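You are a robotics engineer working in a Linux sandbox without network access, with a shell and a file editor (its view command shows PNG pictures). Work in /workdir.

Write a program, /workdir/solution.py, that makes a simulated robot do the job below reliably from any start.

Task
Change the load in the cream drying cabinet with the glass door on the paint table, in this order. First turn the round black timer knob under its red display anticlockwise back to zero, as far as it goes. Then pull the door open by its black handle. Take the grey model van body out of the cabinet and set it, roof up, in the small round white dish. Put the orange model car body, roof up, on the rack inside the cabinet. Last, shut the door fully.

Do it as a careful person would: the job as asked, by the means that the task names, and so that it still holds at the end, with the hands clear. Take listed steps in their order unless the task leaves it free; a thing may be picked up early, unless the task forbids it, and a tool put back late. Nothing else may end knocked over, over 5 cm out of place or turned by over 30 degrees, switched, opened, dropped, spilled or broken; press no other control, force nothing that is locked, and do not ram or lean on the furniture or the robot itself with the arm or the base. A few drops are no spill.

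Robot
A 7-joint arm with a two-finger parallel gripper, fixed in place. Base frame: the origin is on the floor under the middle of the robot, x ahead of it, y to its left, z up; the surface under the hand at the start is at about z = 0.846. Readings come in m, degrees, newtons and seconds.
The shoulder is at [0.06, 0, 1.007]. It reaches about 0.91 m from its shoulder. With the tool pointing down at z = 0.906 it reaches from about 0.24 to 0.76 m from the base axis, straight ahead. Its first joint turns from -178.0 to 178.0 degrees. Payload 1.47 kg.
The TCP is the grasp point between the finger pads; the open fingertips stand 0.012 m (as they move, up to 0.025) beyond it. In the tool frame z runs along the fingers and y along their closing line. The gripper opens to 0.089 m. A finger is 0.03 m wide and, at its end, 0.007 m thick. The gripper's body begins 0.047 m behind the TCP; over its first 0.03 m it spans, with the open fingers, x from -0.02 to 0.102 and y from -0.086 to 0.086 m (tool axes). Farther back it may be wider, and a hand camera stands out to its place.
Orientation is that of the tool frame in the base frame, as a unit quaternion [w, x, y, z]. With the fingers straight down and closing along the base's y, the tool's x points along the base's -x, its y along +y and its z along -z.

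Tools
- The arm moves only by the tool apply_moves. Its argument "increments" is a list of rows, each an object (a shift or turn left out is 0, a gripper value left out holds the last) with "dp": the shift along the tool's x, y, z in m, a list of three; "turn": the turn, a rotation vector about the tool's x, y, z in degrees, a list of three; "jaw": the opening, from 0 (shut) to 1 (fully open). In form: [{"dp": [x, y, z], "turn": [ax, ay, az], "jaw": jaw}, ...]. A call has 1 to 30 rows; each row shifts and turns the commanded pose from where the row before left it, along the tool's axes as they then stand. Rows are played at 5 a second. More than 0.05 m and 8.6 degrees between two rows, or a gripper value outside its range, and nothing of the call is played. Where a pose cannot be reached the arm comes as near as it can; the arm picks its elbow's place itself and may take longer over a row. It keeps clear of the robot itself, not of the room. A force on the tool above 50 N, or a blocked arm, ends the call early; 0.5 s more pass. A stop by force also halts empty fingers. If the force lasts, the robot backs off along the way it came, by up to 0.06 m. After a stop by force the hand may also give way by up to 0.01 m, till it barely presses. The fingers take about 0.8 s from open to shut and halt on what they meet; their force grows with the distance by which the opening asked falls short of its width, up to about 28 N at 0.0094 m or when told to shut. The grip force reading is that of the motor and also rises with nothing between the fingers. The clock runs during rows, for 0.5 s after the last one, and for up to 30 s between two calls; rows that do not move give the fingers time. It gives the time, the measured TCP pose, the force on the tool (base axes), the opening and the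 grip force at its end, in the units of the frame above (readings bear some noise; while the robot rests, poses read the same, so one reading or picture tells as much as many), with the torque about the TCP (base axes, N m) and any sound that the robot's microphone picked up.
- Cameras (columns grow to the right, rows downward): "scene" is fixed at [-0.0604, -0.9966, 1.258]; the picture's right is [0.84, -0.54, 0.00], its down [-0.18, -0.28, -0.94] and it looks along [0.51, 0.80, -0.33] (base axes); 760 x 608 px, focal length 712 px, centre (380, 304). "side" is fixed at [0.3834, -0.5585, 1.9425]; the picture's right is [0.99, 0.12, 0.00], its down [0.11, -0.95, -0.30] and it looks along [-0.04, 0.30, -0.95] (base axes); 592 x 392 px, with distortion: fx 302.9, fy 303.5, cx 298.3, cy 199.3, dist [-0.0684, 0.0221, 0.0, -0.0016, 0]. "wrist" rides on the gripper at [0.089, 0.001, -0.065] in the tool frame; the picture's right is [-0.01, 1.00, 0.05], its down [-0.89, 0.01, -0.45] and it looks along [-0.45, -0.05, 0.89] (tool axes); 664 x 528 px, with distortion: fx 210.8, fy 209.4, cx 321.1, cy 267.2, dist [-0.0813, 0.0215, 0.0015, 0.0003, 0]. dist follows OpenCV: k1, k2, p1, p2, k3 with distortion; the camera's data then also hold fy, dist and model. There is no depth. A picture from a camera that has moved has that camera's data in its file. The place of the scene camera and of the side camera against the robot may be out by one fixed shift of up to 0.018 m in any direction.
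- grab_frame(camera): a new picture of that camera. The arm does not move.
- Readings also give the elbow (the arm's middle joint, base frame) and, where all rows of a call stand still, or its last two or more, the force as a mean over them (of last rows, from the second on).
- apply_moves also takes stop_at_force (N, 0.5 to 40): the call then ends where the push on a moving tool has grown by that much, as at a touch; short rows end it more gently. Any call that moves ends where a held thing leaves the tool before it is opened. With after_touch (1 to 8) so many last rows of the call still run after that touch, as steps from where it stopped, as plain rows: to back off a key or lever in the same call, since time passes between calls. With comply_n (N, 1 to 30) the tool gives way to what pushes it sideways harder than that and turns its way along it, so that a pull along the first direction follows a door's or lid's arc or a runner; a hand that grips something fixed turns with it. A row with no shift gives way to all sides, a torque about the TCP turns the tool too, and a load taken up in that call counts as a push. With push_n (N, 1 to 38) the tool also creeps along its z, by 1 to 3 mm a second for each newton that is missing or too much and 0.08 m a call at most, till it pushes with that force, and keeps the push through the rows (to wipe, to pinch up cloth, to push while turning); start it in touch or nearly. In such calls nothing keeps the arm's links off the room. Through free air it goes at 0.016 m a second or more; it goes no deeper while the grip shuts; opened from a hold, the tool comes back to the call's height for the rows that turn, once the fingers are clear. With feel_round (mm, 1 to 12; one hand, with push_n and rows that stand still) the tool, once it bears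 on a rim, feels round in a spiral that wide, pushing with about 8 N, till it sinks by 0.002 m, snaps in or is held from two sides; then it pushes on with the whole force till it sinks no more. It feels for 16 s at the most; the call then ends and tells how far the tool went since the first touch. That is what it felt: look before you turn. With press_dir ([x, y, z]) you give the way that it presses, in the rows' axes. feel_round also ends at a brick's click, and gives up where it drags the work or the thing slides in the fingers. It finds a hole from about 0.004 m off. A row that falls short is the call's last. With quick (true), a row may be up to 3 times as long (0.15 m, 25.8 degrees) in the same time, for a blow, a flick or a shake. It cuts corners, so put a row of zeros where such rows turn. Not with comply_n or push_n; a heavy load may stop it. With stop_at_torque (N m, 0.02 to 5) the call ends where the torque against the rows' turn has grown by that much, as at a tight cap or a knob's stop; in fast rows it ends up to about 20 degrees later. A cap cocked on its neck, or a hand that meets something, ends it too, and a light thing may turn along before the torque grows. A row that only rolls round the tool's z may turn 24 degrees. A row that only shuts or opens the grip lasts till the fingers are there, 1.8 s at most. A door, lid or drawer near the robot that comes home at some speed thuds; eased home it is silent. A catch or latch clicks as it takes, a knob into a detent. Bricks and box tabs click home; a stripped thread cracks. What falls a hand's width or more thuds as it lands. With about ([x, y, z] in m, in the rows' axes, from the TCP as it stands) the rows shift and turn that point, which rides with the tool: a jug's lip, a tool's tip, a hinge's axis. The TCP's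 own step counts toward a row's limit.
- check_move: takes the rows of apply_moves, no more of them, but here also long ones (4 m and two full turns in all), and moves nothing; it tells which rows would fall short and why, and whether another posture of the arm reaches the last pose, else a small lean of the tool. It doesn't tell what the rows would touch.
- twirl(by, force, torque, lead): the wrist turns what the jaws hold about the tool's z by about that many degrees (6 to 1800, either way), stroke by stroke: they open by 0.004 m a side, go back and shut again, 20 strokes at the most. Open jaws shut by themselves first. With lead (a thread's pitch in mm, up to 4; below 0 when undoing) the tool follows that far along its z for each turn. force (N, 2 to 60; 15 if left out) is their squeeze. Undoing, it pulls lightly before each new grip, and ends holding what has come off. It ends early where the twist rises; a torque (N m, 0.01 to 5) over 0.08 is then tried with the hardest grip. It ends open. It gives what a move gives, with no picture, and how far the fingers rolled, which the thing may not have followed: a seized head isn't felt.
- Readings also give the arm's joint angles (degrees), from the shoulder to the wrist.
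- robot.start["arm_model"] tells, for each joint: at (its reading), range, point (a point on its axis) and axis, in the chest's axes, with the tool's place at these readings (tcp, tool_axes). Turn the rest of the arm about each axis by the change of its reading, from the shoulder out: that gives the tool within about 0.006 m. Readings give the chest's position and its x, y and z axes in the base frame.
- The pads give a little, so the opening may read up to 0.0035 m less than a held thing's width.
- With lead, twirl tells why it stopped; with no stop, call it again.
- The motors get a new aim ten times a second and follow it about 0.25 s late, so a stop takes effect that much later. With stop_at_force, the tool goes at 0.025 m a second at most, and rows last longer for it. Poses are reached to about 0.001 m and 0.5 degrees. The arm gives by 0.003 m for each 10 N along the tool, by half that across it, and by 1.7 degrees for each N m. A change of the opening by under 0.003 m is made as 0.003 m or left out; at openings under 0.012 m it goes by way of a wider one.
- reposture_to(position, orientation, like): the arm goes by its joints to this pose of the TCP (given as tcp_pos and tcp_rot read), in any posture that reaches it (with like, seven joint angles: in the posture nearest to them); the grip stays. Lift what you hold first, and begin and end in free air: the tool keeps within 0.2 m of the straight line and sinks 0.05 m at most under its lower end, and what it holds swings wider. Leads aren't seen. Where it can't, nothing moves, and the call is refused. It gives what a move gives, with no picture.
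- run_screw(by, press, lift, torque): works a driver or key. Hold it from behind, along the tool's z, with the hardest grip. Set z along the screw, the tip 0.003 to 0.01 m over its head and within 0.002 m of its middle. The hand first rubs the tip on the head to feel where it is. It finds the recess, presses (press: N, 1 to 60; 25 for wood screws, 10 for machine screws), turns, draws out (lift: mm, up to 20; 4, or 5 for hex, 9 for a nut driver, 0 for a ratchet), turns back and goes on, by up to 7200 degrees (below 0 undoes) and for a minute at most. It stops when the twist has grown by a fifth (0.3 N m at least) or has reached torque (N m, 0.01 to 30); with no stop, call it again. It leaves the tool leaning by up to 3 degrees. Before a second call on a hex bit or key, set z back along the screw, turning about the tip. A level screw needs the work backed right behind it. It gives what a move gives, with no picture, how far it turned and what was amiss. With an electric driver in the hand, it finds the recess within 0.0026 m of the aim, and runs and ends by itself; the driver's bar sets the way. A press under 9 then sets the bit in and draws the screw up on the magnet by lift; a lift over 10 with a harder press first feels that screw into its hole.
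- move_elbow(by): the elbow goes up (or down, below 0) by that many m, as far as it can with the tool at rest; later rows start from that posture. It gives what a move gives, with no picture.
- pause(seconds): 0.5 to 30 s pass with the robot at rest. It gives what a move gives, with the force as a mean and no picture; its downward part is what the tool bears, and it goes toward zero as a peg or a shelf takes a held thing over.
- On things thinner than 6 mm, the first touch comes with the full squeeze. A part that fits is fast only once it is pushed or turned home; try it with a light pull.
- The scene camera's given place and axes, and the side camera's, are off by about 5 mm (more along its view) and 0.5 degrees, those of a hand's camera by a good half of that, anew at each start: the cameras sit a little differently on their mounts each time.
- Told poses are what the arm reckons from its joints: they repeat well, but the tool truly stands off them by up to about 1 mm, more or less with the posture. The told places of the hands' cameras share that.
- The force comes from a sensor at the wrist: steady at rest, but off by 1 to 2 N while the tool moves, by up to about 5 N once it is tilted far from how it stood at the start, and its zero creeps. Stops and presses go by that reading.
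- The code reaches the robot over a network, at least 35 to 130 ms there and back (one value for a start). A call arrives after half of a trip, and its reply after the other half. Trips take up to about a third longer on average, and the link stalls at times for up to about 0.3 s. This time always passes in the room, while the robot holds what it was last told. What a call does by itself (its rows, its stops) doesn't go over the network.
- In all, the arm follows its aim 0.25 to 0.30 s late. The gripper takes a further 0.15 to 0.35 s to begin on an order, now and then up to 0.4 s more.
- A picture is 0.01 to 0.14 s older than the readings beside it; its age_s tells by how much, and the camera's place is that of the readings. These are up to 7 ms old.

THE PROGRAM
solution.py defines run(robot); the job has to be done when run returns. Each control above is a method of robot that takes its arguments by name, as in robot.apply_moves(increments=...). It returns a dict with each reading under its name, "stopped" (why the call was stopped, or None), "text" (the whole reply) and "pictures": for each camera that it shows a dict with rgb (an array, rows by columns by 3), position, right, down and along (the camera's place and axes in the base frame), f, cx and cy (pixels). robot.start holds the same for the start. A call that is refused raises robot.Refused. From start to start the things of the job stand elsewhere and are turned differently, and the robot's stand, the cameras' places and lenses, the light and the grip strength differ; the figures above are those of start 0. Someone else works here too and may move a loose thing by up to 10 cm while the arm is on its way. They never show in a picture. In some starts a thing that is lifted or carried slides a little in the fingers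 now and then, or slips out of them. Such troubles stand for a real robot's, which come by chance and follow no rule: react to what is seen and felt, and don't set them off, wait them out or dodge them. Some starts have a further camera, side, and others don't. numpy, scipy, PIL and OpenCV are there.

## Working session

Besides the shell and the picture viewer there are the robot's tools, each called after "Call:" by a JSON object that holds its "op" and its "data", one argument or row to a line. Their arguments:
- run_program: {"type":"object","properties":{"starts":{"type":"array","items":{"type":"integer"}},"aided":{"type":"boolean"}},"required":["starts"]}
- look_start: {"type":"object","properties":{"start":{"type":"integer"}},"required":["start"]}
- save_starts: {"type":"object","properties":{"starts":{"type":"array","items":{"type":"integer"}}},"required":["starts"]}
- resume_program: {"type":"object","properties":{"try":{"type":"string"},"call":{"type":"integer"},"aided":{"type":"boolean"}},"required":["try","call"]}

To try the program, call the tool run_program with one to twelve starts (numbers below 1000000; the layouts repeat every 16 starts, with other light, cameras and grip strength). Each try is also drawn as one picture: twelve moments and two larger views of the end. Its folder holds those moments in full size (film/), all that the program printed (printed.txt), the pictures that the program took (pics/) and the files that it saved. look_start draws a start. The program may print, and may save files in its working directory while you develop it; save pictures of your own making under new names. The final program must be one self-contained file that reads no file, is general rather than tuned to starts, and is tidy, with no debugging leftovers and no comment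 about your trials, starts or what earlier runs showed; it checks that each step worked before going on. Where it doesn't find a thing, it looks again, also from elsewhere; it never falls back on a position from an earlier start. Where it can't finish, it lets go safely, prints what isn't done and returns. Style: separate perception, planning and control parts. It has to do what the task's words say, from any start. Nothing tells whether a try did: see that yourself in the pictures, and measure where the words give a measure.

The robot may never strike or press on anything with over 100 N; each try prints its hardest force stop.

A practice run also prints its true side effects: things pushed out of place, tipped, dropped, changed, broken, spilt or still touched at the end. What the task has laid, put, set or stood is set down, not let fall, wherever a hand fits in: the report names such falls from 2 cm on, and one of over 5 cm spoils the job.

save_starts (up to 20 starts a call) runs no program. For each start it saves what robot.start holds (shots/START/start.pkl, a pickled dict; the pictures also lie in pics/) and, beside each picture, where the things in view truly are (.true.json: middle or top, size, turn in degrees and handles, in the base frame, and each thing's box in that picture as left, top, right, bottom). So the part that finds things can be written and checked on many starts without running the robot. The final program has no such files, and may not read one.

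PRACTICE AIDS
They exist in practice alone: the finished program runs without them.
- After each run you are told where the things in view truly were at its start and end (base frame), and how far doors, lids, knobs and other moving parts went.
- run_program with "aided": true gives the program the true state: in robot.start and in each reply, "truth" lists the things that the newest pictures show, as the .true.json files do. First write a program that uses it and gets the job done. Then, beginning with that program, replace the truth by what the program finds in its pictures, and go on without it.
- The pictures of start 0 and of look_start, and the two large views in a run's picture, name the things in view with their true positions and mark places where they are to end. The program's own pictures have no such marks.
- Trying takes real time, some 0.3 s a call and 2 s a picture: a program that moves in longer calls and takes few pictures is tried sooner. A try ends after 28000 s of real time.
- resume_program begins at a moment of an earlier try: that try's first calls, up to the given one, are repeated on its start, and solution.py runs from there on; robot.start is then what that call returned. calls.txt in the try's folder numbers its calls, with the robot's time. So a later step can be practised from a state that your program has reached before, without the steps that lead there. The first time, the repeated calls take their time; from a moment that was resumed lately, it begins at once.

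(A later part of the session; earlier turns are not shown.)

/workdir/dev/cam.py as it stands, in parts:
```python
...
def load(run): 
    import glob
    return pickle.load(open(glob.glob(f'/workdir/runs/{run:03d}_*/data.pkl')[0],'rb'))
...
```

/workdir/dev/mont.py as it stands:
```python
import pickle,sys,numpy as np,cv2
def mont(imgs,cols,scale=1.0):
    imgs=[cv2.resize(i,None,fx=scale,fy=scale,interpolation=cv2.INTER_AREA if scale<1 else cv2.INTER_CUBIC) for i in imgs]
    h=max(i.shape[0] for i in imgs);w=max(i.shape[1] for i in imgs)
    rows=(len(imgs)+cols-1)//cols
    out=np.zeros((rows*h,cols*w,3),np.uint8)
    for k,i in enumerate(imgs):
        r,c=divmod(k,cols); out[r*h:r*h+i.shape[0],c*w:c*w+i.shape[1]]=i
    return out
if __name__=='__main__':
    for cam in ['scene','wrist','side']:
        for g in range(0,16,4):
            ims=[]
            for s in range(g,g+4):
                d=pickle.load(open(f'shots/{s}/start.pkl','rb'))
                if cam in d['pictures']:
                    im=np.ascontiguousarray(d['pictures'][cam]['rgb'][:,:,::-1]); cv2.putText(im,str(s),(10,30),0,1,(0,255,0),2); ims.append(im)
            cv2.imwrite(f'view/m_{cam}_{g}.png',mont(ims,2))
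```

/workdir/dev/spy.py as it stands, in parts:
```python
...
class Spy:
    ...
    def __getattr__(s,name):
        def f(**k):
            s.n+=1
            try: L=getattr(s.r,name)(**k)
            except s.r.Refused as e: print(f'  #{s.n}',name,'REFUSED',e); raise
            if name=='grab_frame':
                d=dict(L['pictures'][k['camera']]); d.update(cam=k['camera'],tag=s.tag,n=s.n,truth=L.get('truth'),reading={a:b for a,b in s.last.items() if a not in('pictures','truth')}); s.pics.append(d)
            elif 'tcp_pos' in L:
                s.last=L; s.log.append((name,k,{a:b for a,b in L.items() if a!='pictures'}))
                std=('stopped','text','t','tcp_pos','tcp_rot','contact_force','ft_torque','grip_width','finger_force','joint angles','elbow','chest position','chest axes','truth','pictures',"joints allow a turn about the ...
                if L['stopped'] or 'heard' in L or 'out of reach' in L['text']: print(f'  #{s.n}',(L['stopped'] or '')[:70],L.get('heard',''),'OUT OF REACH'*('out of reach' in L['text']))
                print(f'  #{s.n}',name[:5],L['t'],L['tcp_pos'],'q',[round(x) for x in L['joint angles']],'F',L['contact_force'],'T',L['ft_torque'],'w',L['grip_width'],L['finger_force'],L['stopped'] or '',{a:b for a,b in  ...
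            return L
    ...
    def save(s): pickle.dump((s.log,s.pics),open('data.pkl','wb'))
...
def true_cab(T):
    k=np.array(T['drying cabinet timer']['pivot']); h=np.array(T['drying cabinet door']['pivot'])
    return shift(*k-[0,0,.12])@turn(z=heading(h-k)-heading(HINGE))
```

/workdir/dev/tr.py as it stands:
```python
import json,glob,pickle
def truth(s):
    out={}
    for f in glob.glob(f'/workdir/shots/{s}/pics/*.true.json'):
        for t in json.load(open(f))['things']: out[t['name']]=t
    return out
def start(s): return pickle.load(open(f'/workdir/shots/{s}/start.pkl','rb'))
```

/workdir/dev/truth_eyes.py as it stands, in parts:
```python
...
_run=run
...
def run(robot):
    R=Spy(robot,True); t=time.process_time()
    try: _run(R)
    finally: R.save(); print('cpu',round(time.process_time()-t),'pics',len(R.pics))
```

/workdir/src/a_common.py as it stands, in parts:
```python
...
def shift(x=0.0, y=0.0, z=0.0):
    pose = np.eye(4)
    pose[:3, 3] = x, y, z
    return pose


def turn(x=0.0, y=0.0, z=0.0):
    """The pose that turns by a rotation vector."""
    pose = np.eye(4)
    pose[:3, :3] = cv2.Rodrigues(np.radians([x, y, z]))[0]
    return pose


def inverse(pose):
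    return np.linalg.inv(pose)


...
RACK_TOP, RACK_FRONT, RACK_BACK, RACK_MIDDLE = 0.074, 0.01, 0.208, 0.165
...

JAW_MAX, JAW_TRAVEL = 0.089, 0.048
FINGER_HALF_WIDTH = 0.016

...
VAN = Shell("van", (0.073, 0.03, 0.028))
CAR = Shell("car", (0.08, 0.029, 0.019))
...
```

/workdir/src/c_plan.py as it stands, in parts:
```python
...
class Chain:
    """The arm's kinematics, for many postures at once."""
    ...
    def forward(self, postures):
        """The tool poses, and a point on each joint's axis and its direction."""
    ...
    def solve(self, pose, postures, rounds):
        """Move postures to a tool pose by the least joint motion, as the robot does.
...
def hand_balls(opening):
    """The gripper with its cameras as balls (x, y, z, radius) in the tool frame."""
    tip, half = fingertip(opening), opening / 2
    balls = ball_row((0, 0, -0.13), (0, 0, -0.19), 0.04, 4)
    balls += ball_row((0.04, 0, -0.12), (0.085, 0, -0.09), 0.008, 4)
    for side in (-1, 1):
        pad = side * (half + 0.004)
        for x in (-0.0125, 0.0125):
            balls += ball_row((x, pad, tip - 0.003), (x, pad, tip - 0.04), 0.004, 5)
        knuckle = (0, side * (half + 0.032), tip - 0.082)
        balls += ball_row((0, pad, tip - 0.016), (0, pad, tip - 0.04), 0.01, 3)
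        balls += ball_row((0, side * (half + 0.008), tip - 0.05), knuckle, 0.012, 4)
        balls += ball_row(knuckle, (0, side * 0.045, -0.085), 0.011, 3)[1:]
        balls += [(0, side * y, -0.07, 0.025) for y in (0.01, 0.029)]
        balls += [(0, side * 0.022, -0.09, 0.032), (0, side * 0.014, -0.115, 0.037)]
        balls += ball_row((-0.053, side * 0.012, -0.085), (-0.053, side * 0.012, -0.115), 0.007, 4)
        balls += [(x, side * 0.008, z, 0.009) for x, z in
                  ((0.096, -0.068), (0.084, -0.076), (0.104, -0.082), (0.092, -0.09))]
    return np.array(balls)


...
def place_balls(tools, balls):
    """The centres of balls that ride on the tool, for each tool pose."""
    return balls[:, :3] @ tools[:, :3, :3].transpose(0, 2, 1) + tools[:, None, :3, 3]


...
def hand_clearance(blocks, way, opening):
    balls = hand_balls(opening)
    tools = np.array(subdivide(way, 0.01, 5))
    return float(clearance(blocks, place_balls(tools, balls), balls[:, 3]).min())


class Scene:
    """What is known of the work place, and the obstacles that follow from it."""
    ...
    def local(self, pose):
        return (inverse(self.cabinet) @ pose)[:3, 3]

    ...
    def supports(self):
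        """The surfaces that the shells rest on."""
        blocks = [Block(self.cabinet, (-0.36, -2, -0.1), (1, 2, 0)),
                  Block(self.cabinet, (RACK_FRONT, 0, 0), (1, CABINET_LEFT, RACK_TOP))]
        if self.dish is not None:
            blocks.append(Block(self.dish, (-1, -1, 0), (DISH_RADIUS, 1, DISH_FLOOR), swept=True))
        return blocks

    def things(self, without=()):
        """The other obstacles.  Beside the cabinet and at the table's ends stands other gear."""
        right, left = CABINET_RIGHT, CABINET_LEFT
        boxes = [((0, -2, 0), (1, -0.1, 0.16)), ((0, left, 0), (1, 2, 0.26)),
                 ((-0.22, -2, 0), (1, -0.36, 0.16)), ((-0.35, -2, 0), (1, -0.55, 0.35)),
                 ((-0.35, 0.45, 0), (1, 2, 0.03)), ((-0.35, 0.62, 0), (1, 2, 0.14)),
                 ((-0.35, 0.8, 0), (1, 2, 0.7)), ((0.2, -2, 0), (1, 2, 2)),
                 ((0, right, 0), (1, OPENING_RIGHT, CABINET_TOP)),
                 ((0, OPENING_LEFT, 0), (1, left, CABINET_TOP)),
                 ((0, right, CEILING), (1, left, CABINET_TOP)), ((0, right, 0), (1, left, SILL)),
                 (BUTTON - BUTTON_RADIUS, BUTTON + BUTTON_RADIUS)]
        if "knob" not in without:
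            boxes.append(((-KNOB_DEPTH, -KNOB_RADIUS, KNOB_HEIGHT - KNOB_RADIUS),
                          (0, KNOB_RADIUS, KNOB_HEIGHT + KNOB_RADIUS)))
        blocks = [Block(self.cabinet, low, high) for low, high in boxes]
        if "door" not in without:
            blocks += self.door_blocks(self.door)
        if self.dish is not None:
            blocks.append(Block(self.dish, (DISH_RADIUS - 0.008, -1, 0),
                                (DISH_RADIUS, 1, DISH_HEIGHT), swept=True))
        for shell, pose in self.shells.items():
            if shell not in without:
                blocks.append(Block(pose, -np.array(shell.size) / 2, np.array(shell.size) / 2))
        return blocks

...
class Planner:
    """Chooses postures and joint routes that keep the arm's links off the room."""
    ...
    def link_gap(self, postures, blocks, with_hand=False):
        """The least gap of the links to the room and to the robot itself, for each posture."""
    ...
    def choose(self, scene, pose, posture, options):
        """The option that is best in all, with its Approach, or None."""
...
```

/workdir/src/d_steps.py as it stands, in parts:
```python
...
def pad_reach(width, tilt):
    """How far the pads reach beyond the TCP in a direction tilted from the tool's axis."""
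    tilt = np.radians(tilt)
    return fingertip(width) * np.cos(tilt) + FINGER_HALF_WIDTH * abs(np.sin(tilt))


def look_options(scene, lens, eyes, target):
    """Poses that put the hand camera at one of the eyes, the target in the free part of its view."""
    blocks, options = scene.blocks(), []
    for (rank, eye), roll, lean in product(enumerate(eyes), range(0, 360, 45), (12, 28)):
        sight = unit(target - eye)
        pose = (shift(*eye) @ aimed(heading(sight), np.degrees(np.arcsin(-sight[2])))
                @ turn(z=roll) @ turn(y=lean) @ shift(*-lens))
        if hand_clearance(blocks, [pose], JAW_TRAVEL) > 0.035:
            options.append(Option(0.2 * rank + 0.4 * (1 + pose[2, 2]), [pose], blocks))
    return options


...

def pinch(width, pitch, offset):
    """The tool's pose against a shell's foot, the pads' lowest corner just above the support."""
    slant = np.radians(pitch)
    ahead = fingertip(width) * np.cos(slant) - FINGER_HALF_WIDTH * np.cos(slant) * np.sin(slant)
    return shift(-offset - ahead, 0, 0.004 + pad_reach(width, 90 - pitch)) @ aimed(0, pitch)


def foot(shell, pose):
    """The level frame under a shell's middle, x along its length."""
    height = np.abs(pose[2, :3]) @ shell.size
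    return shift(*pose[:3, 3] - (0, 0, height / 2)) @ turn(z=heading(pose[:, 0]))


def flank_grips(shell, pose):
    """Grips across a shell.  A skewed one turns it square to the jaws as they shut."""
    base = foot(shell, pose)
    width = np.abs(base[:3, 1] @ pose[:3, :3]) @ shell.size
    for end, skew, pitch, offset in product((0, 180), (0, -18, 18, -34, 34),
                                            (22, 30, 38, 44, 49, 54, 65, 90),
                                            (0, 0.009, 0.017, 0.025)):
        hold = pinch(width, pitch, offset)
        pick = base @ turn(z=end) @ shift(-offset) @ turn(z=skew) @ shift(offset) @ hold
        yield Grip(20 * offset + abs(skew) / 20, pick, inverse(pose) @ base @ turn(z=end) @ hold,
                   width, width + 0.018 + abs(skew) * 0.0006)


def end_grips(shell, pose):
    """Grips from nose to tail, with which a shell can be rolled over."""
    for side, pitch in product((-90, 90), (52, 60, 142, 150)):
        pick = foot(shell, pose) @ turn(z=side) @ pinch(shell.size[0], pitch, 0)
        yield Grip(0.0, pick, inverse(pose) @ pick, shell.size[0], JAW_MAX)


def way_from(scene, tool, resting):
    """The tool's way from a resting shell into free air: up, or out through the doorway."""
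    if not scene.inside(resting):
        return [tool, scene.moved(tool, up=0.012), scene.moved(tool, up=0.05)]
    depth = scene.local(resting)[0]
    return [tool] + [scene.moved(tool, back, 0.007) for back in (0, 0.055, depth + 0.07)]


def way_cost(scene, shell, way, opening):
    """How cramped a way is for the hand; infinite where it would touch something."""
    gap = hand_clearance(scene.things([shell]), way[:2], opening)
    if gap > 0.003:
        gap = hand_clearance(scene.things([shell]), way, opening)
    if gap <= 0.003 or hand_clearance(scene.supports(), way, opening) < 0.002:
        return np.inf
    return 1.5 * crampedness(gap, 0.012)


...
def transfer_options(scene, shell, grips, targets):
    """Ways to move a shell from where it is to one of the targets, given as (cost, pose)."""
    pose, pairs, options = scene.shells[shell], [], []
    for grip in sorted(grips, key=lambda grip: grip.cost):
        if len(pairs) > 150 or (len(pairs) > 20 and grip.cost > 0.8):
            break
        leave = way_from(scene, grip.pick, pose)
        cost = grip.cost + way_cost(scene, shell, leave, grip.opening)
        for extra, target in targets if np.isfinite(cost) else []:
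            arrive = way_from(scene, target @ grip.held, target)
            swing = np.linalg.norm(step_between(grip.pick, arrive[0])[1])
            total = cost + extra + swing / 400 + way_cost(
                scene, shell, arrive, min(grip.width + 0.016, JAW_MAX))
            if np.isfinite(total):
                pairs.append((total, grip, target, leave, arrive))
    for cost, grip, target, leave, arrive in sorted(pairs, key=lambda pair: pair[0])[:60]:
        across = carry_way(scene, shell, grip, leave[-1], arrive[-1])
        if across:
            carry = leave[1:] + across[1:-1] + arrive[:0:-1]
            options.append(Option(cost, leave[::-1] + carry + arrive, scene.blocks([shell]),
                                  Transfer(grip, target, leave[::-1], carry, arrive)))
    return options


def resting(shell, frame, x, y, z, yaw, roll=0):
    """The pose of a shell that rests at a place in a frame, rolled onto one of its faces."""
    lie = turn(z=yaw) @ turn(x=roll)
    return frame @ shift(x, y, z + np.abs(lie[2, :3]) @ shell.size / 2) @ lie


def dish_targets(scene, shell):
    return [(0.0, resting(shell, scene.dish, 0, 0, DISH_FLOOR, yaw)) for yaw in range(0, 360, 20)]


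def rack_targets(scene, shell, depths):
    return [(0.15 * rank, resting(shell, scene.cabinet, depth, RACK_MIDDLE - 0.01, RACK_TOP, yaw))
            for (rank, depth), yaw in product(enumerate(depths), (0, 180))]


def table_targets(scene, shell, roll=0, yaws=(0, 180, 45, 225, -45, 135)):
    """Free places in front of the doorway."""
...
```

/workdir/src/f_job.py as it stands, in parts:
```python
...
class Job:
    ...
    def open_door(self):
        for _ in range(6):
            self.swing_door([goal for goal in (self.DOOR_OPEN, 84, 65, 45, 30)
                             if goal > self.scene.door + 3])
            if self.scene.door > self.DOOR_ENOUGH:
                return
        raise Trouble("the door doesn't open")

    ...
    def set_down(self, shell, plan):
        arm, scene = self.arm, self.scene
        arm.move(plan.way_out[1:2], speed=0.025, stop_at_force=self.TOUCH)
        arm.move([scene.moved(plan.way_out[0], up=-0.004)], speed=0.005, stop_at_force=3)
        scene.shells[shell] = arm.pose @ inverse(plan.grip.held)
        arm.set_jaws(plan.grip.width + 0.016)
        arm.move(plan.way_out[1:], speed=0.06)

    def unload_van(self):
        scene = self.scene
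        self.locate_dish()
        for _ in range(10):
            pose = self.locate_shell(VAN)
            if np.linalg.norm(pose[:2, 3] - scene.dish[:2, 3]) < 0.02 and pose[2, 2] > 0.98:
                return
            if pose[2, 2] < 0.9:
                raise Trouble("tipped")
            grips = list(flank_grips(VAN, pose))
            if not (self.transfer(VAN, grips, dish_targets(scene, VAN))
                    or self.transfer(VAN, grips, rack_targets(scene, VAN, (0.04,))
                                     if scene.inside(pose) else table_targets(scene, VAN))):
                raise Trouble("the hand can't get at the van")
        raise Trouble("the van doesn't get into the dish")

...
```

Call:
{"op": "run_program", "data": {
  "starts": [11],
  "aided": true
}}

```text
start 11: the program ran to its end; ended at 558 s after 304 calls; force stops 0; side effects: none; picture: runs/005_start11/film.png
truly, at the start (base frame, m): drying cabinet timer middle [0.569, 0.347, 0.966], turned to 60.0 degrees (shut 0.0, open 100.0); drying cabinet door middle [0.458, 0.472, 0.971], turned to 0.0 degrees (shut 0.0, open 110.0); primed van body shell middle [0.517, 0.481, 0.933], turned 41.0 degrees; decal dish middle [0.574, 0.131, 0.861], turned -30.0 degrees; wagon body shell middle [0.338, 0.314, 0.855], turned 137.0 degrees; drying cabinet rack top [0.534, 0.536, 0.92], turned -49.0 degrees; measuring jug middle [0.772, -0.082, 0.918], turned -7.0 degrees
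truly, at the end (base frame, m): drying cabinet timer middle [0.569, 0.347, 0.966], turned to 0.0 degrees (shut 0.0, open 100.0); drying cabinet door middle [0.273, 0.478, 0.971], turned to 92.3 degrees (shut 0.0, open 110.0); primed van body shell middle [0.505, 0.495, 0.933], turned 42.0 degrees; decal dish middle [0.574, 0.131, 0.861], turned -30.0 degrees; wagon body shell middle [0.338, 0.314, 0.855], turned 137.0 degrees; drying cabinet rack top [0.534, 0.536, 0.92], turned -49.0 degrees; drying cabinet middle [0.576, 0.52, 0.963], turned -49.0 degrees; paint jar middle [0.68, 0.61, 1.293], turned -48.0 degrees; paint jar middle [0.606, 0.686, 1.293], turned -47.0 degrees; paint jar middle [0.65, 0.653, 1.293], turned -24.0 degrees; paint jar cap middle [0.68, 0.61, 1.316], turned -48.0 degrees; paint jar cap middle [0.606, 0.686, 1.316], turned -47.0 degrees; paint jar middle [0.717, 0.573, 1.293], turned -46.0 degrees; paint jar cap middle [0.65, 0.653, 1.316], turned -24.0 degrees; paint jar cap middle [0.717, 0.573, 1.316], turned -46.0 degrees; paint jar middle [0.58, 0.731, 1.293], turned -46.0 degrees
truly, parts that move: drying cabinet timer turns from 0 (shut) to 100 (open) degrees: 60 at the start, 0 to 60.1 on the way, 0 at the end; drying cabinet door turns from 0 (shut) to 110 (open) degrees: 0 at the start, 0 to 92.3 on the way, 92.3 at the end; drying cabinet start button slides from 0 (shut) to 2 (open) mm: -0 at the start, -0 to -0 on the way, -0 at the end; tank relief valve slides from 0 (shut) to 8 (open) mm: -0 at the start, -0 to -0 on the way, -0 at the end; ultrasonic start button slides from 0 (shut) to 2 (open) mm: -0 at the start, -0 to -0 on the way, -0 at the end; compressor switch turns from -12 (shut) to 12 (open) degrees: -12 at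 the start, -12 to -12 on the way, -12 at the end
41 0.135 0.087] -1 0
dish [-0.149 -0.165  0.   ]
  #92 stopped in row 12: the force on the tool changed by as much as was ask  
van [0.04  0.155 0.087] 0 0
PICK van pitch 30 gripcost 0.00 to [0.04  0.155 0.088]
van [0.04  0.155 0.087] 0 0
van [0.04  0.155 0.087] 0 0
dish [-0.149 -0.165  0.   ]
  #115 stopped in row 12: the force on the tool changed by as much as was ask  
van [0.042 0.156 0.087] -1 0
PICK van pitch 30 gripcost 0.00 to [0.04  0.155 0.088]
van [0.042 0.156 0.087] -1 0
van [0.042 0.156 0.087] -1 0
dish [-0.149 -0.165  0.   ]
  #139 stopped in row 11: the force on the tool changed by as much as was ask  
van [0.04  0.154 0.087] 0 0
PICK van pitch 30 gripcost 0.00 to [0.04  0.155 0.088]
van [0.04  0.154 0.087] 0 0
van [0.04  0.154 0.087] 0 0
dish [-0.149 -0.165  0.   ]
  #162 stopped in row 12: the force on the tool changed by as much as was ask  
van [0.042 0.156 0.087] -1 0
PICK van pitch 30 gripcost 0.00 to [0.04  0.155 0.088]
van [0.042 0.156 0.087] -1 0
van [0.042 0.156 0.087] -1 0
dish [-0.149 -0.165  0.   ]
  #186 stopped in row 12: the force on the tool changed by as much as was ask  
van [0.04  0.155 0.087] 0 0
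PICK van pitch 30 gripcost 0.00 to [0.04  0.155 0.088]
van [0.04  0.155 0.087] 0 0
van [0.04  0.155 0.087] 0 0
dish [-0.149 -0.165  0.   ]
  #209 stopped in row 11: the force on the tool changed by as much as was ask  
van [0.041 0.155 0.087] -1 0
PICK van pitch 30 gripcost 0.00 to [0.04  0.155 0.088]
van [0.041 0.155 0.087] -1 0
van [0.041 0.155 0.087] -1 0
dish [-0.149 -0.165  0.   ]
  #232 stopped in row 12: the force on the tool changed by as much as was ask  
van [0.04  0.155 0.087] -1 0
PICK van pitch 30 gripcost 0.00 to [0.04  0.155 0.088]
van [0.04  0.155 0.087] -1 0
van [0.04  0.155 0.087] -1 0
dish [-0.149 -0.165  0.   ]
  #255 stopped in row 12: the force on the tool changed by as much as was ask  
van [0.041 0.155 0.087] 0 0
PICK van pitch 30 gripcost 0.00 to [0.04  0.155 0.088]
van [0.041 0.155 0.087] 0 0
van [0.041 0.155 0.087] 0 0
dish [-0.149 -0.165  0.   ]
  #278 stopped in row 12: the force on the tool changed by as much as was ask  
van [0.04  0.155 0.087] -1 0
PICK van pitch 30 gripcost 0.00 to [0.04  0.155 0.088]
van [0.04  0.155 0.087] -1 0
van [0.04  0.155 0.087] -1 0
dish [-0.149 -0.165  0.   ]
  #301 stopped in row 12: the force on the tool changed by as much as was ask  
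Stopped: the van doesn't get into the dish. Not done: set the van in the dish, put the car on the rack, shut the door.
cpu 29 pics 62
```

```bash
cd /workdir; head -20 runs/005_start11/printed.txt; cat > dev/t2.py <<'E'
import sys,time
for f in ['src/a_common.py','src/c_plan.py','src/d_steps.py','dev/spy.py']: exec(open('/workdir/'+f).read())
import tr
s=11; st=tr.start(s); T=tr.truth(s); cab=true_cab(T); sc=Scene(cab); sc.door=92; sc.dish=shift(*T['decal dish']['centre'][:2],cab[2,3])
for sh,dep in [(VAN,.04),(VAN,.033),(CAR,.04),(CAR,.033)]:
  pose=sc.shells[sh]=resting(sh,cab,dep,.135,RACK_TOP,180)
  for pitch in (44,47,49,52):
    o=[]
    for off in (0,.009,.017,.025):
        pick=foot(sh,pose)@turn(z=180)@pinch(.03,pitch,off); w=way_from(sc,pick,pose); o.append(round(hand_clearance(sc.things([VAN,CAR]),w,.048)*1e3,1))
    t=(dish_targets(sc,sh)[0][1] if sh is VAN else table_targets(sc,sh)[0][1])@inverse(pose)@pick
    b=hand_balls(.046); z=place_balls(t[None],b)[0][:,2]-b[:,3]-cab[2,3]
    print(sh.name,dep,pitch,o,'cam z',z[b[:,0]>.07].min().round(4),'tcp',sc.local(pick).round(3))
E
cd dev; python3 t2.py
```

```text
  #3 reposture_to REFUSED it found no way there; nothing moved
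  #4 reposture_to REFUSED it found no way there; nothing moved
  #5 reposture_to REFUSED it found no way there; nothing moved
dish [-0.149 -0.165  0.   ]
car [-0.204  0.129  0.009] 95 0
knob 60.0
  #36  click 
  #37 stopped in row 15: the torque grew by the amount asked; the commanded  click 
knob 0.1
door 0.0
door 92.3
dish [-0.149 -0.165  0.   ]
van [0.041 0.135 0.087] -1 0
PICK van pitch 30 gripcost 0.00 to [0.04  0.155 0.088]
van [0.041 0.135 0.087] -1 0
van [0.041 0.135 0.087] -1 0
dish [-0.149 -0.165  0.   ]
  #92 stopped in row 12: the force on the tool changed by as much as was ask  
van [0.04  0.155 0.087] 0 0
PICK van pitch 30 gripcost 0.00 to [0.04  0.155 0.088]
van 0.04 44 [-2.6, 4.1, 8.7, 15.1] cam z 0.0088 tcp [0.005 0.135 0.107]
van 0.04 47 [-5.3, -2.4, 4.0, 9.3] cam z 0.0152 tcp [0.006 0.135 0.107]
van 0.04 49 [-9.8, -5.6, 0.7, 5.7] cam z 0.0195 tcp [0.007 0.135 0.107]
van 0.04 52 [-12.3, -7.7, -5.8, 1.6] cam z 0.0258 tcp [0.008 0.135 0.107]
van 0.033 44 [2.3, 8.1, 14.3, 21.4] cam z 0.0088 tcp [-0.002  0.135  0.107]
van 0.033 47 [-3.9, 3.5, 8.5, 15.3] cam z 0.0152 tcp [-0.001  0.135  0.107]
van 0.033 49 [-5.6, -0.3, 5.0, 11.4] cam z 0.0195 tcp [-0.     0.135  0.107]
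van 0.033 52 [-9.7, -6.7, 1.2, 5.9] cam z 0.0258 tcp [0.001 0.135 0.107]
car 0.04 44 [-2.6, 4.1, 8.7, 15.1] cam z 0.0018 tcp [0.005 0.135 0.107]
car 0.04 47 [-5.3, -2.4, 4.0, 9.3] cam z 0.0082 tcp [0.006 0.135 0.107]
car 0.04 49 [-9.8, -5.6, 0.7, 5.7] cam z 0.0125 tcp [0.007 0.135 0.107]
car 0.04 52 [-12.3, -7.7, -5.8, 1.6] cam z 0.0188 tcp [0.008 0.135 0.107]
car 0.033 44 [2.3, 8.1, 14.3, 21.4] cam z 0.0018 tcp [-0.002  0.135  0.107]
car 0.033 47 [-3.9, 3.5, 8.5, 15.3] cam z 0.0082 tcp [-0.001  0.135  0.107]
car 0.033 49 [-5.6, -0.3, 5.0, 11.4] cam z 0.0125 tcp [-0.     0.135  0.107]
car 0.033 52 [-9.7, -6.7, 1.2, 5.9] cam z 0.0188 tcp [0.001 0.135 0.107]
```

```bash
cd /workdir; head -8 runs/005_start11/calls.log | cut -c1-150; cat >> dev/t2.py <<'E'
del sc.shells[CAR]
pose=sc.shells[VAN]=resting(VAN,cab,.04,.135,RACK_TOP,180)
t=time.time(); o=transfer_options(sc,VAN,list(flank_grips(VAN,pose)),dish_targets(sc,VAN)); print(len(o),time.time()-t,[round(x.cost,2) for x in o[:10]])
ch=Chain(st); P=Planner(ch); now=np.radians(st['joint angles'])
for x in o[:2]:
    q,ok=ch.solve(x.way[0],P.random.uniform(ch.low,ch.high,(150,7))*.85,30); q=q[ok]
    for w in x.way:
        q,ok=ch.solve(w,q,20); print(sc.local(w).round(3),ok.sum(),P.link_gap(q,x.blocks).max().round(4))
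E
cd dev; python3 t2.py | tail -n +17 | head -20
```

```text
  #1 apply 1.8 [0.3913, 0.0121, 1.1446] q [-77, -49, 43, 110, 32, 107, 145] F [0.0, 0.1, 0.0] T [-0.01, 0.01, 0.0] w 0.048 0.1  {'mean force': [0.04, 
  #2 apply 2.9 [0.3912, 0.0116, 1.1796] q [-78, -45, 43, 102, 31, 111, 147] F [0.1, -0.1, -0.2] T [0.02, 0.01, -0.01] w 0.048 0.1   
  #6 repos 6.3 [0.6422, 0.3284, 1.2898] q [-71, -18, 92, 96, 87, 21, 71] F [-0.2, -0.8, -0.1] T [0.01, -0.03, 0.07] w 0.048 0.1   dq 0.3
  #7 repos 8.9 [0.3239, 0.3321, 1.2074] q [-57, 11, 135, 90, 140, -71, -2] F [-0.1, -0.7, 0.1] T [0.05, -0.01, 0.06] w 0.048 0.0   dq 7.1
  #8 pause 10.0 [0.3239, 0.3325, 1.2072] q [-57, 11, 135, 90, 141, -71, -2] F [0.0, -0.5, -0.1] T [0.05, -0.02, 0.05] w 0.048 0.0  {'mean force': [-0.
  #10 apply 12.5 [0.3347, 0.374, 1.0794] q [-62, -1, 139, 108, 133, -55, 82] F [-0.1, -0.7, 0.1] T [0.06, -0.03, 0.07] w 0.048 0.1   
  #11 pause 13.6 [0.3341, 0.3739, 1.0793] q [-62, -1, 139, 108, 133, -55, 81] F [0.0, -0.9, 0.0] T [0.08, -0.03, 0.1] w 0.048 0.1  {'mean force': [-0.
  #13 apply 16.3 [0.5099, 0.2817, 1.0525] q [-37, 62, 108, 94, 128, -57, -11] F [0.3, -0.5, 0.2] T [0.02, 0.01, 0.04] w 0.048 0.1   
0 1.1153924465179443 []
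```

```bash
cd /workdir; sed -i "s/print(f'  #{s.n}',name,'REFUSED',e)/print(f'  #{s.n}',name,'REFUSED',np.round(s.last['joint angles']),np.round(k.get('like',0)),str(e)[:30])/" dev/spy.py; cat >> dev/t2.py <<'E'
for pitch in (44,49):
  pick=foot(VAN,pose)@turn(z=180)@pinch(.03,pitch,.017)
  print(way_cost(sc,VAN,way_from(sc,pick,pose),.048))
  for c,t in dish_targets(sc,VAN)[::3]:
    w=way_from(sc,t@inverse(pose)@pick,t); print([round(hand_clearance([b],w,.046),3) for b in sc.supports()+sc.things([VAN])[-1:]],way_cost(sc,VAN,w,.046))
E
cd dev; python3 t2.py | tail -n +17 | head -20
```

```text
0 1.14894437789917 []
0.4074203672144316
[0.009, 0.172, 0.006, -0.001] inf
[0.009, 0.099, 0.006, -0.001] inf
[0.009, 0.107, 0.006, -0.001] inf
[0.009, 0.179, 0.006, -0.001] inf
[0.009, 0.217, 0.006, -0.001] inf
[0.009, 0.215, 0.006, -0.001] inf
inf
[0.013, 0.17, 0.006, -0.0] inf
[0.013, 0.099, 0.006, -0.0] inf
[0.013, 0.111, 0.006, -0.0] inf
[0.013, 0.177, 0.006, -0.0] inf
[0.013, 0.216, 0.006, -0.0] inf
[0.013, 0.214, 0.006, -0.0] inf
```

```bash
cd /workdir/dev; python3 -c "
from cam import *
log,pics=load(5)
print([(i,p['tag']) for i,p in enumerate(pics[:18])])
cv2.imwrite('../view/a.png',mont([np.ascontiguousarray(pics[i]['rgb'][::-1,::-1,::-1]) for i in (0,1,2,4,5,8,9,10,11,12,13,14)],4,.62))
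"
```

```text
[(0, 'locate_cabinet'), (1, 'locate_cabinet'), (2, 'locate_cabinet'), (3, 'survey'), (4, 'survey'), (5, 'survey'), (6, 'zero_timer'), (7, 'zero_timer'), (8, 'open_door/swing_door'), (9, 'open_door/swing_door'), (10, 'unload_van/locate_dish/look_at_table'), (11, 'unload_van/locate_dish/look_at_table'), (12, 'unload_van/locate_shell/look_into_cabinet'), (13, 'unload_van/locate_shell/look_into_cabinet'), (14, 'unload_van/transfer/pick/pick'), (15, 'unload_van/transfer/pick/pick'), (16, 'unload_van/transfer/carry'), (17, 'unload_van/locate_shell/look_into_cabinet')]
```

View /workdir/view/a.png

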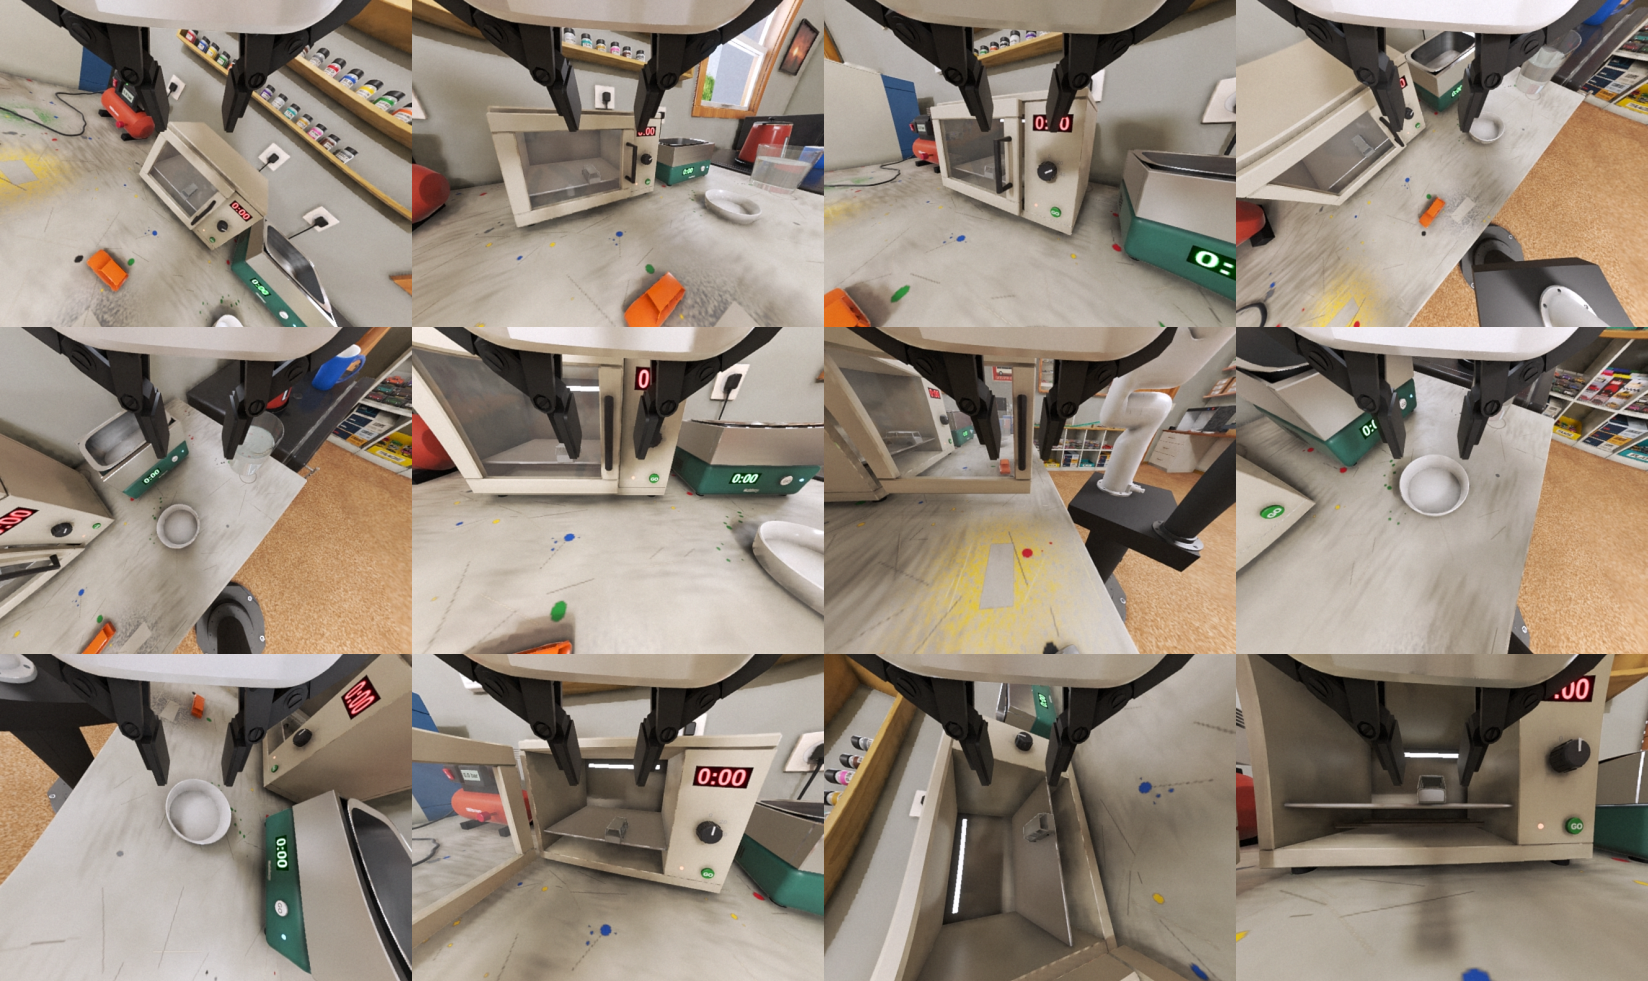

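```bash
cd /workdir; python3 - <<'E'
d=open('src/d_steps.py').read()
d=d.replace("range(0, 360, 45), (12, 28))","range(0, 360, 45), (6, 19))")
d=d.replace('''def pinch(width, pitch, offset):
    """The tool's pose against a shell's foot, the pads' lowest corner just above the support."""''','''def pinch(width, pitch, offset, height):
    """The tool's pose against a shell's foot, with the pads' lowest corner at a height."""''').replace("0, 0.004 + pad_reach(width, 90 - pitch))","0, height + pad_reach(width, 90 - pitch))")
d=d.replace('''    for end, skew, pitch, offset in product((0, 180), (0, -18, 18, -34, 34),
                                            (22, 30, 38, 44, 49, 54, 65, 90),
                                            (0, 0.009, 0.017, 0.025)):
        hold = pinch(width, pitch, offset)
''','''    heights = [h for h in (0.004, 0.011) if h < 2 * (pose[2, 3] - base[2, 3]) - 0.014]
    for end, skew, pitch, offset, height in product(
            (0, 180), (0, -18, 18, -34, 34), (22, 30, 38, 41, 44, 47, 52, 65, 90),
            (0, 0.009, 0.017, 0.024), heights):
        hold = pinch(width, pitch, offset, height)
''').replace("pinch(shell.size[0], pitch, 0)","pinch(shell.size[0], pitch, 0, 0.003)")
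d=d.replace("grip.width + 0.016","grip.width + JAW_RELEASE")
open('src/d_steps.py','w').write(d)
j=open('src/f_job.py').read().replace("plan.grip.width + 0.016","plan.grip.width + JAW_RELEASE").replace("range(10)","range(6)"); open('src/f_job.py','w').write(j)
a=open('src/a_common.py').read().replace("JAW_MAX, JAW_TRAVEL = 0.089, 0.048","JAW_MAX, JAW_TRAVEL = 0.089, 0.048\nJAW_RELEASE = 0.012  # the jaws open by this much to let a shell go"); open('src/a_common.py','w').write(a)
c=open('src/c_plan.py').read().replace("DISH_RADIUS - 0.008","DISH_RADIUS - 0.005"); open('src/c_plan.py','w').write(c)
t=open('dev/truth_eyes.py').read().replace("    try: _run(R)\n","    import sys; out=sys.stdout; sys.stdout=open('out.log','w',buffering=1)\n    try: _run(R)\n").replace("finally: R.save();","finally: R.save(); sys.stdout=out; print(*[l for l in open('out.log') if l.startswith('Stopped')],end='');"); open('dev/truth_eyes.py','w').write(t)
E
cat > dev/t2.py <<'E'
import sys,time
for f in ['src/a_common.py','src/c_plan.py','src/d_steps.py','dev/spy.py']: exec(open('/workdir/'+f).read())
import tr
def show(sc,P,st,sh,targets):
    t=time.time(); o=transfer_options(sc,sh,list(flank_grips(sh,sc.shells[sh])),targets); t1=time.time()
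    now=np.radians(st['joint angles']); c=P.choose(sc,P.chain.forward(now[None])[0][0],now,o)
    return f"{len(o)} {t1-t:.1f}s {time.time()-t1:.1f}s "+('NONE' if c is None else f"pitch {np.degrees(np.arcsin(-c[0].details.grip.pick[2,2])):.0f} g{c[0].details.grip.cost:.2f} o{c[0].cost:.2f} a{c[1].cost:.2f} u{sc.local(c[0].details.target)[0]:.3f}")
for s in range(16):
    st=tr.start(s); T=tr.truth(s); cab=true_cab(T); sc=Scene(cab); sc.door=92; sc.dish=shift(*T['decal dish']['centre'][:2],cab[2,3]); P=Planner(Chain(st))
    t=T['wagon body shell']; sc.shells[CAR]=shift(*t['centre'][:2],cab[2,3]+.0095)@turn(z=t['yaw'])
    sc.shells[VAN]=resting(VAN,cab,.04,.135,RACK_TOP,180)
    a=show(sc,P,st,VAN,dish_targets(sc,VAN)); del sc.shells[VAN]
    print(s,a,'|',show(sc,P,st,CAR,rack_targets(sc,CAR,(.04,.033,.027))))
E
cd dev; export OMP_NUM_THREADS=1; python3 t2.py
```

```text
0 49 1.3s 1.8s pitch 38 g0.18 o1.01 a0.99 u-0.101 | 60 1.4s 2.8s pitch 44 g0.48 o0.54 a1.59 u0.040
1 60 1.4s 1.3s pitch 38 g0.18 o0.94 a1.15 u-0.143 | 57 1.1s 4.0s pitch 47 g0.48 o1.01 a1.97 u0.033
2 60 1.6s 2.1s pitch 38 g0.18 o0.94 a1.48 u-0.245 | 20 0.7s 1.1s pitch 52 g0.48 o1.09 a1.36 u0.027
3 60 1.6s 0.6s pitch 30 g0.00 o0.47 a0.95 u-0.276 | 22 0.7s 1.4s pitch 47 g0.48 o0.83 a1.17 u0.033
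4 55 1.6s 1.5s pitch 38 g0.18 o0.92 a1.23 u-0.180 | 60 1.1s 4.5s NONE
5 60 1.4s 1.0s pitch 38 g0.18 o0.93 a1.03 u-0.163 | 60 1.1s 4.9s NONE
6 60 1.3s 1.3s pitch 38 g0.18 o0.99 a1.10 u-0.121 | 57 1.1s 3.8s pitch 41 g0.18 o0.45 a2.14 u0.033
7 60 1.4s 1.1s pitch 38 g0.18 o0.95 a1.02 u-0.157 | 22 0.5s 1.8s pitch 47 g0.34 o0.85 a1.52 u0.027
8 50 1.4s 1.4s pitch 38 g0.18 o0.92 a1.14 u-0.090 | 22 0.5s 1.0s pitch 47 g0.34 o0.89 a1.03 u0.027
9 60 1.4s 0.5s pitch 38 g0.18 o0.95 a0.44 u-0.139 | 53 1.1s 1.5s pitch 38 g0.18 o0.43 a1.57 u0.033
10 56 1.4s 1.5s pitch 38 g0.18 o0.91 a1.27 u-0.168 | 22 0.5s 2.1s pitch 52 g0.48 o1.34 a1.24 u0.027
11 60 1.4s 0.9s pitch 38 g0.18 o0.90 a1.04 u-0.149 | 22 0.7s 1.9s pitch 47 g0.34 o0.88 a1.87 u0.027
12 56 1.3s 1.6s pitch 38 g0.18 o0.94 a1.23 u-0.097 | 60 1.2s 4.4s NONE
13 60 1.5s 1.4s pitch 38 g0.00 o1.13 a1.10 u-0.211 | 22 0.5s 2.0s pitch 47 g0.34 o0.86 a1.57 u0.027
14 58 1.6s 1.0s pitch 38 g0.18 o0.94 a0.87 u-0.234 | 34 0.6s 2.4s pitch 47 g0.48 o0.95 a2.05 u0.033
15 60 1.3s 1.3s pitch 38 g0.18 o1.07 a1.11 u-0.131 | 60 1.2s 4.1s NONE
```

```bash
cd /workdir; sed -i 's/(-0.36, -2, -0.1), (1, 2, 0)/(-0.47, -2, -0.1), (1, 2, 0)/' src/c_plan.py; sed -i 's/way, opening) < 0.002:/way, opening) < 0.0018:/' src/d_steps.py; python3 - <<'E'
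c=open('/workdir/src/c_plan.py').read()
c=c.replace("[(x, side * 0.008, z, 0.009) for x, z in","[(x, side * 0.008, z, 0.011) for x, z in")
open('/workdir/src/c_plan.py','w').write(c)
E
cat src/{a,c,d,e,f}_*.py dev/spy.py dev/truth_eyes.py > solution.py
```

```text
(no output)
```

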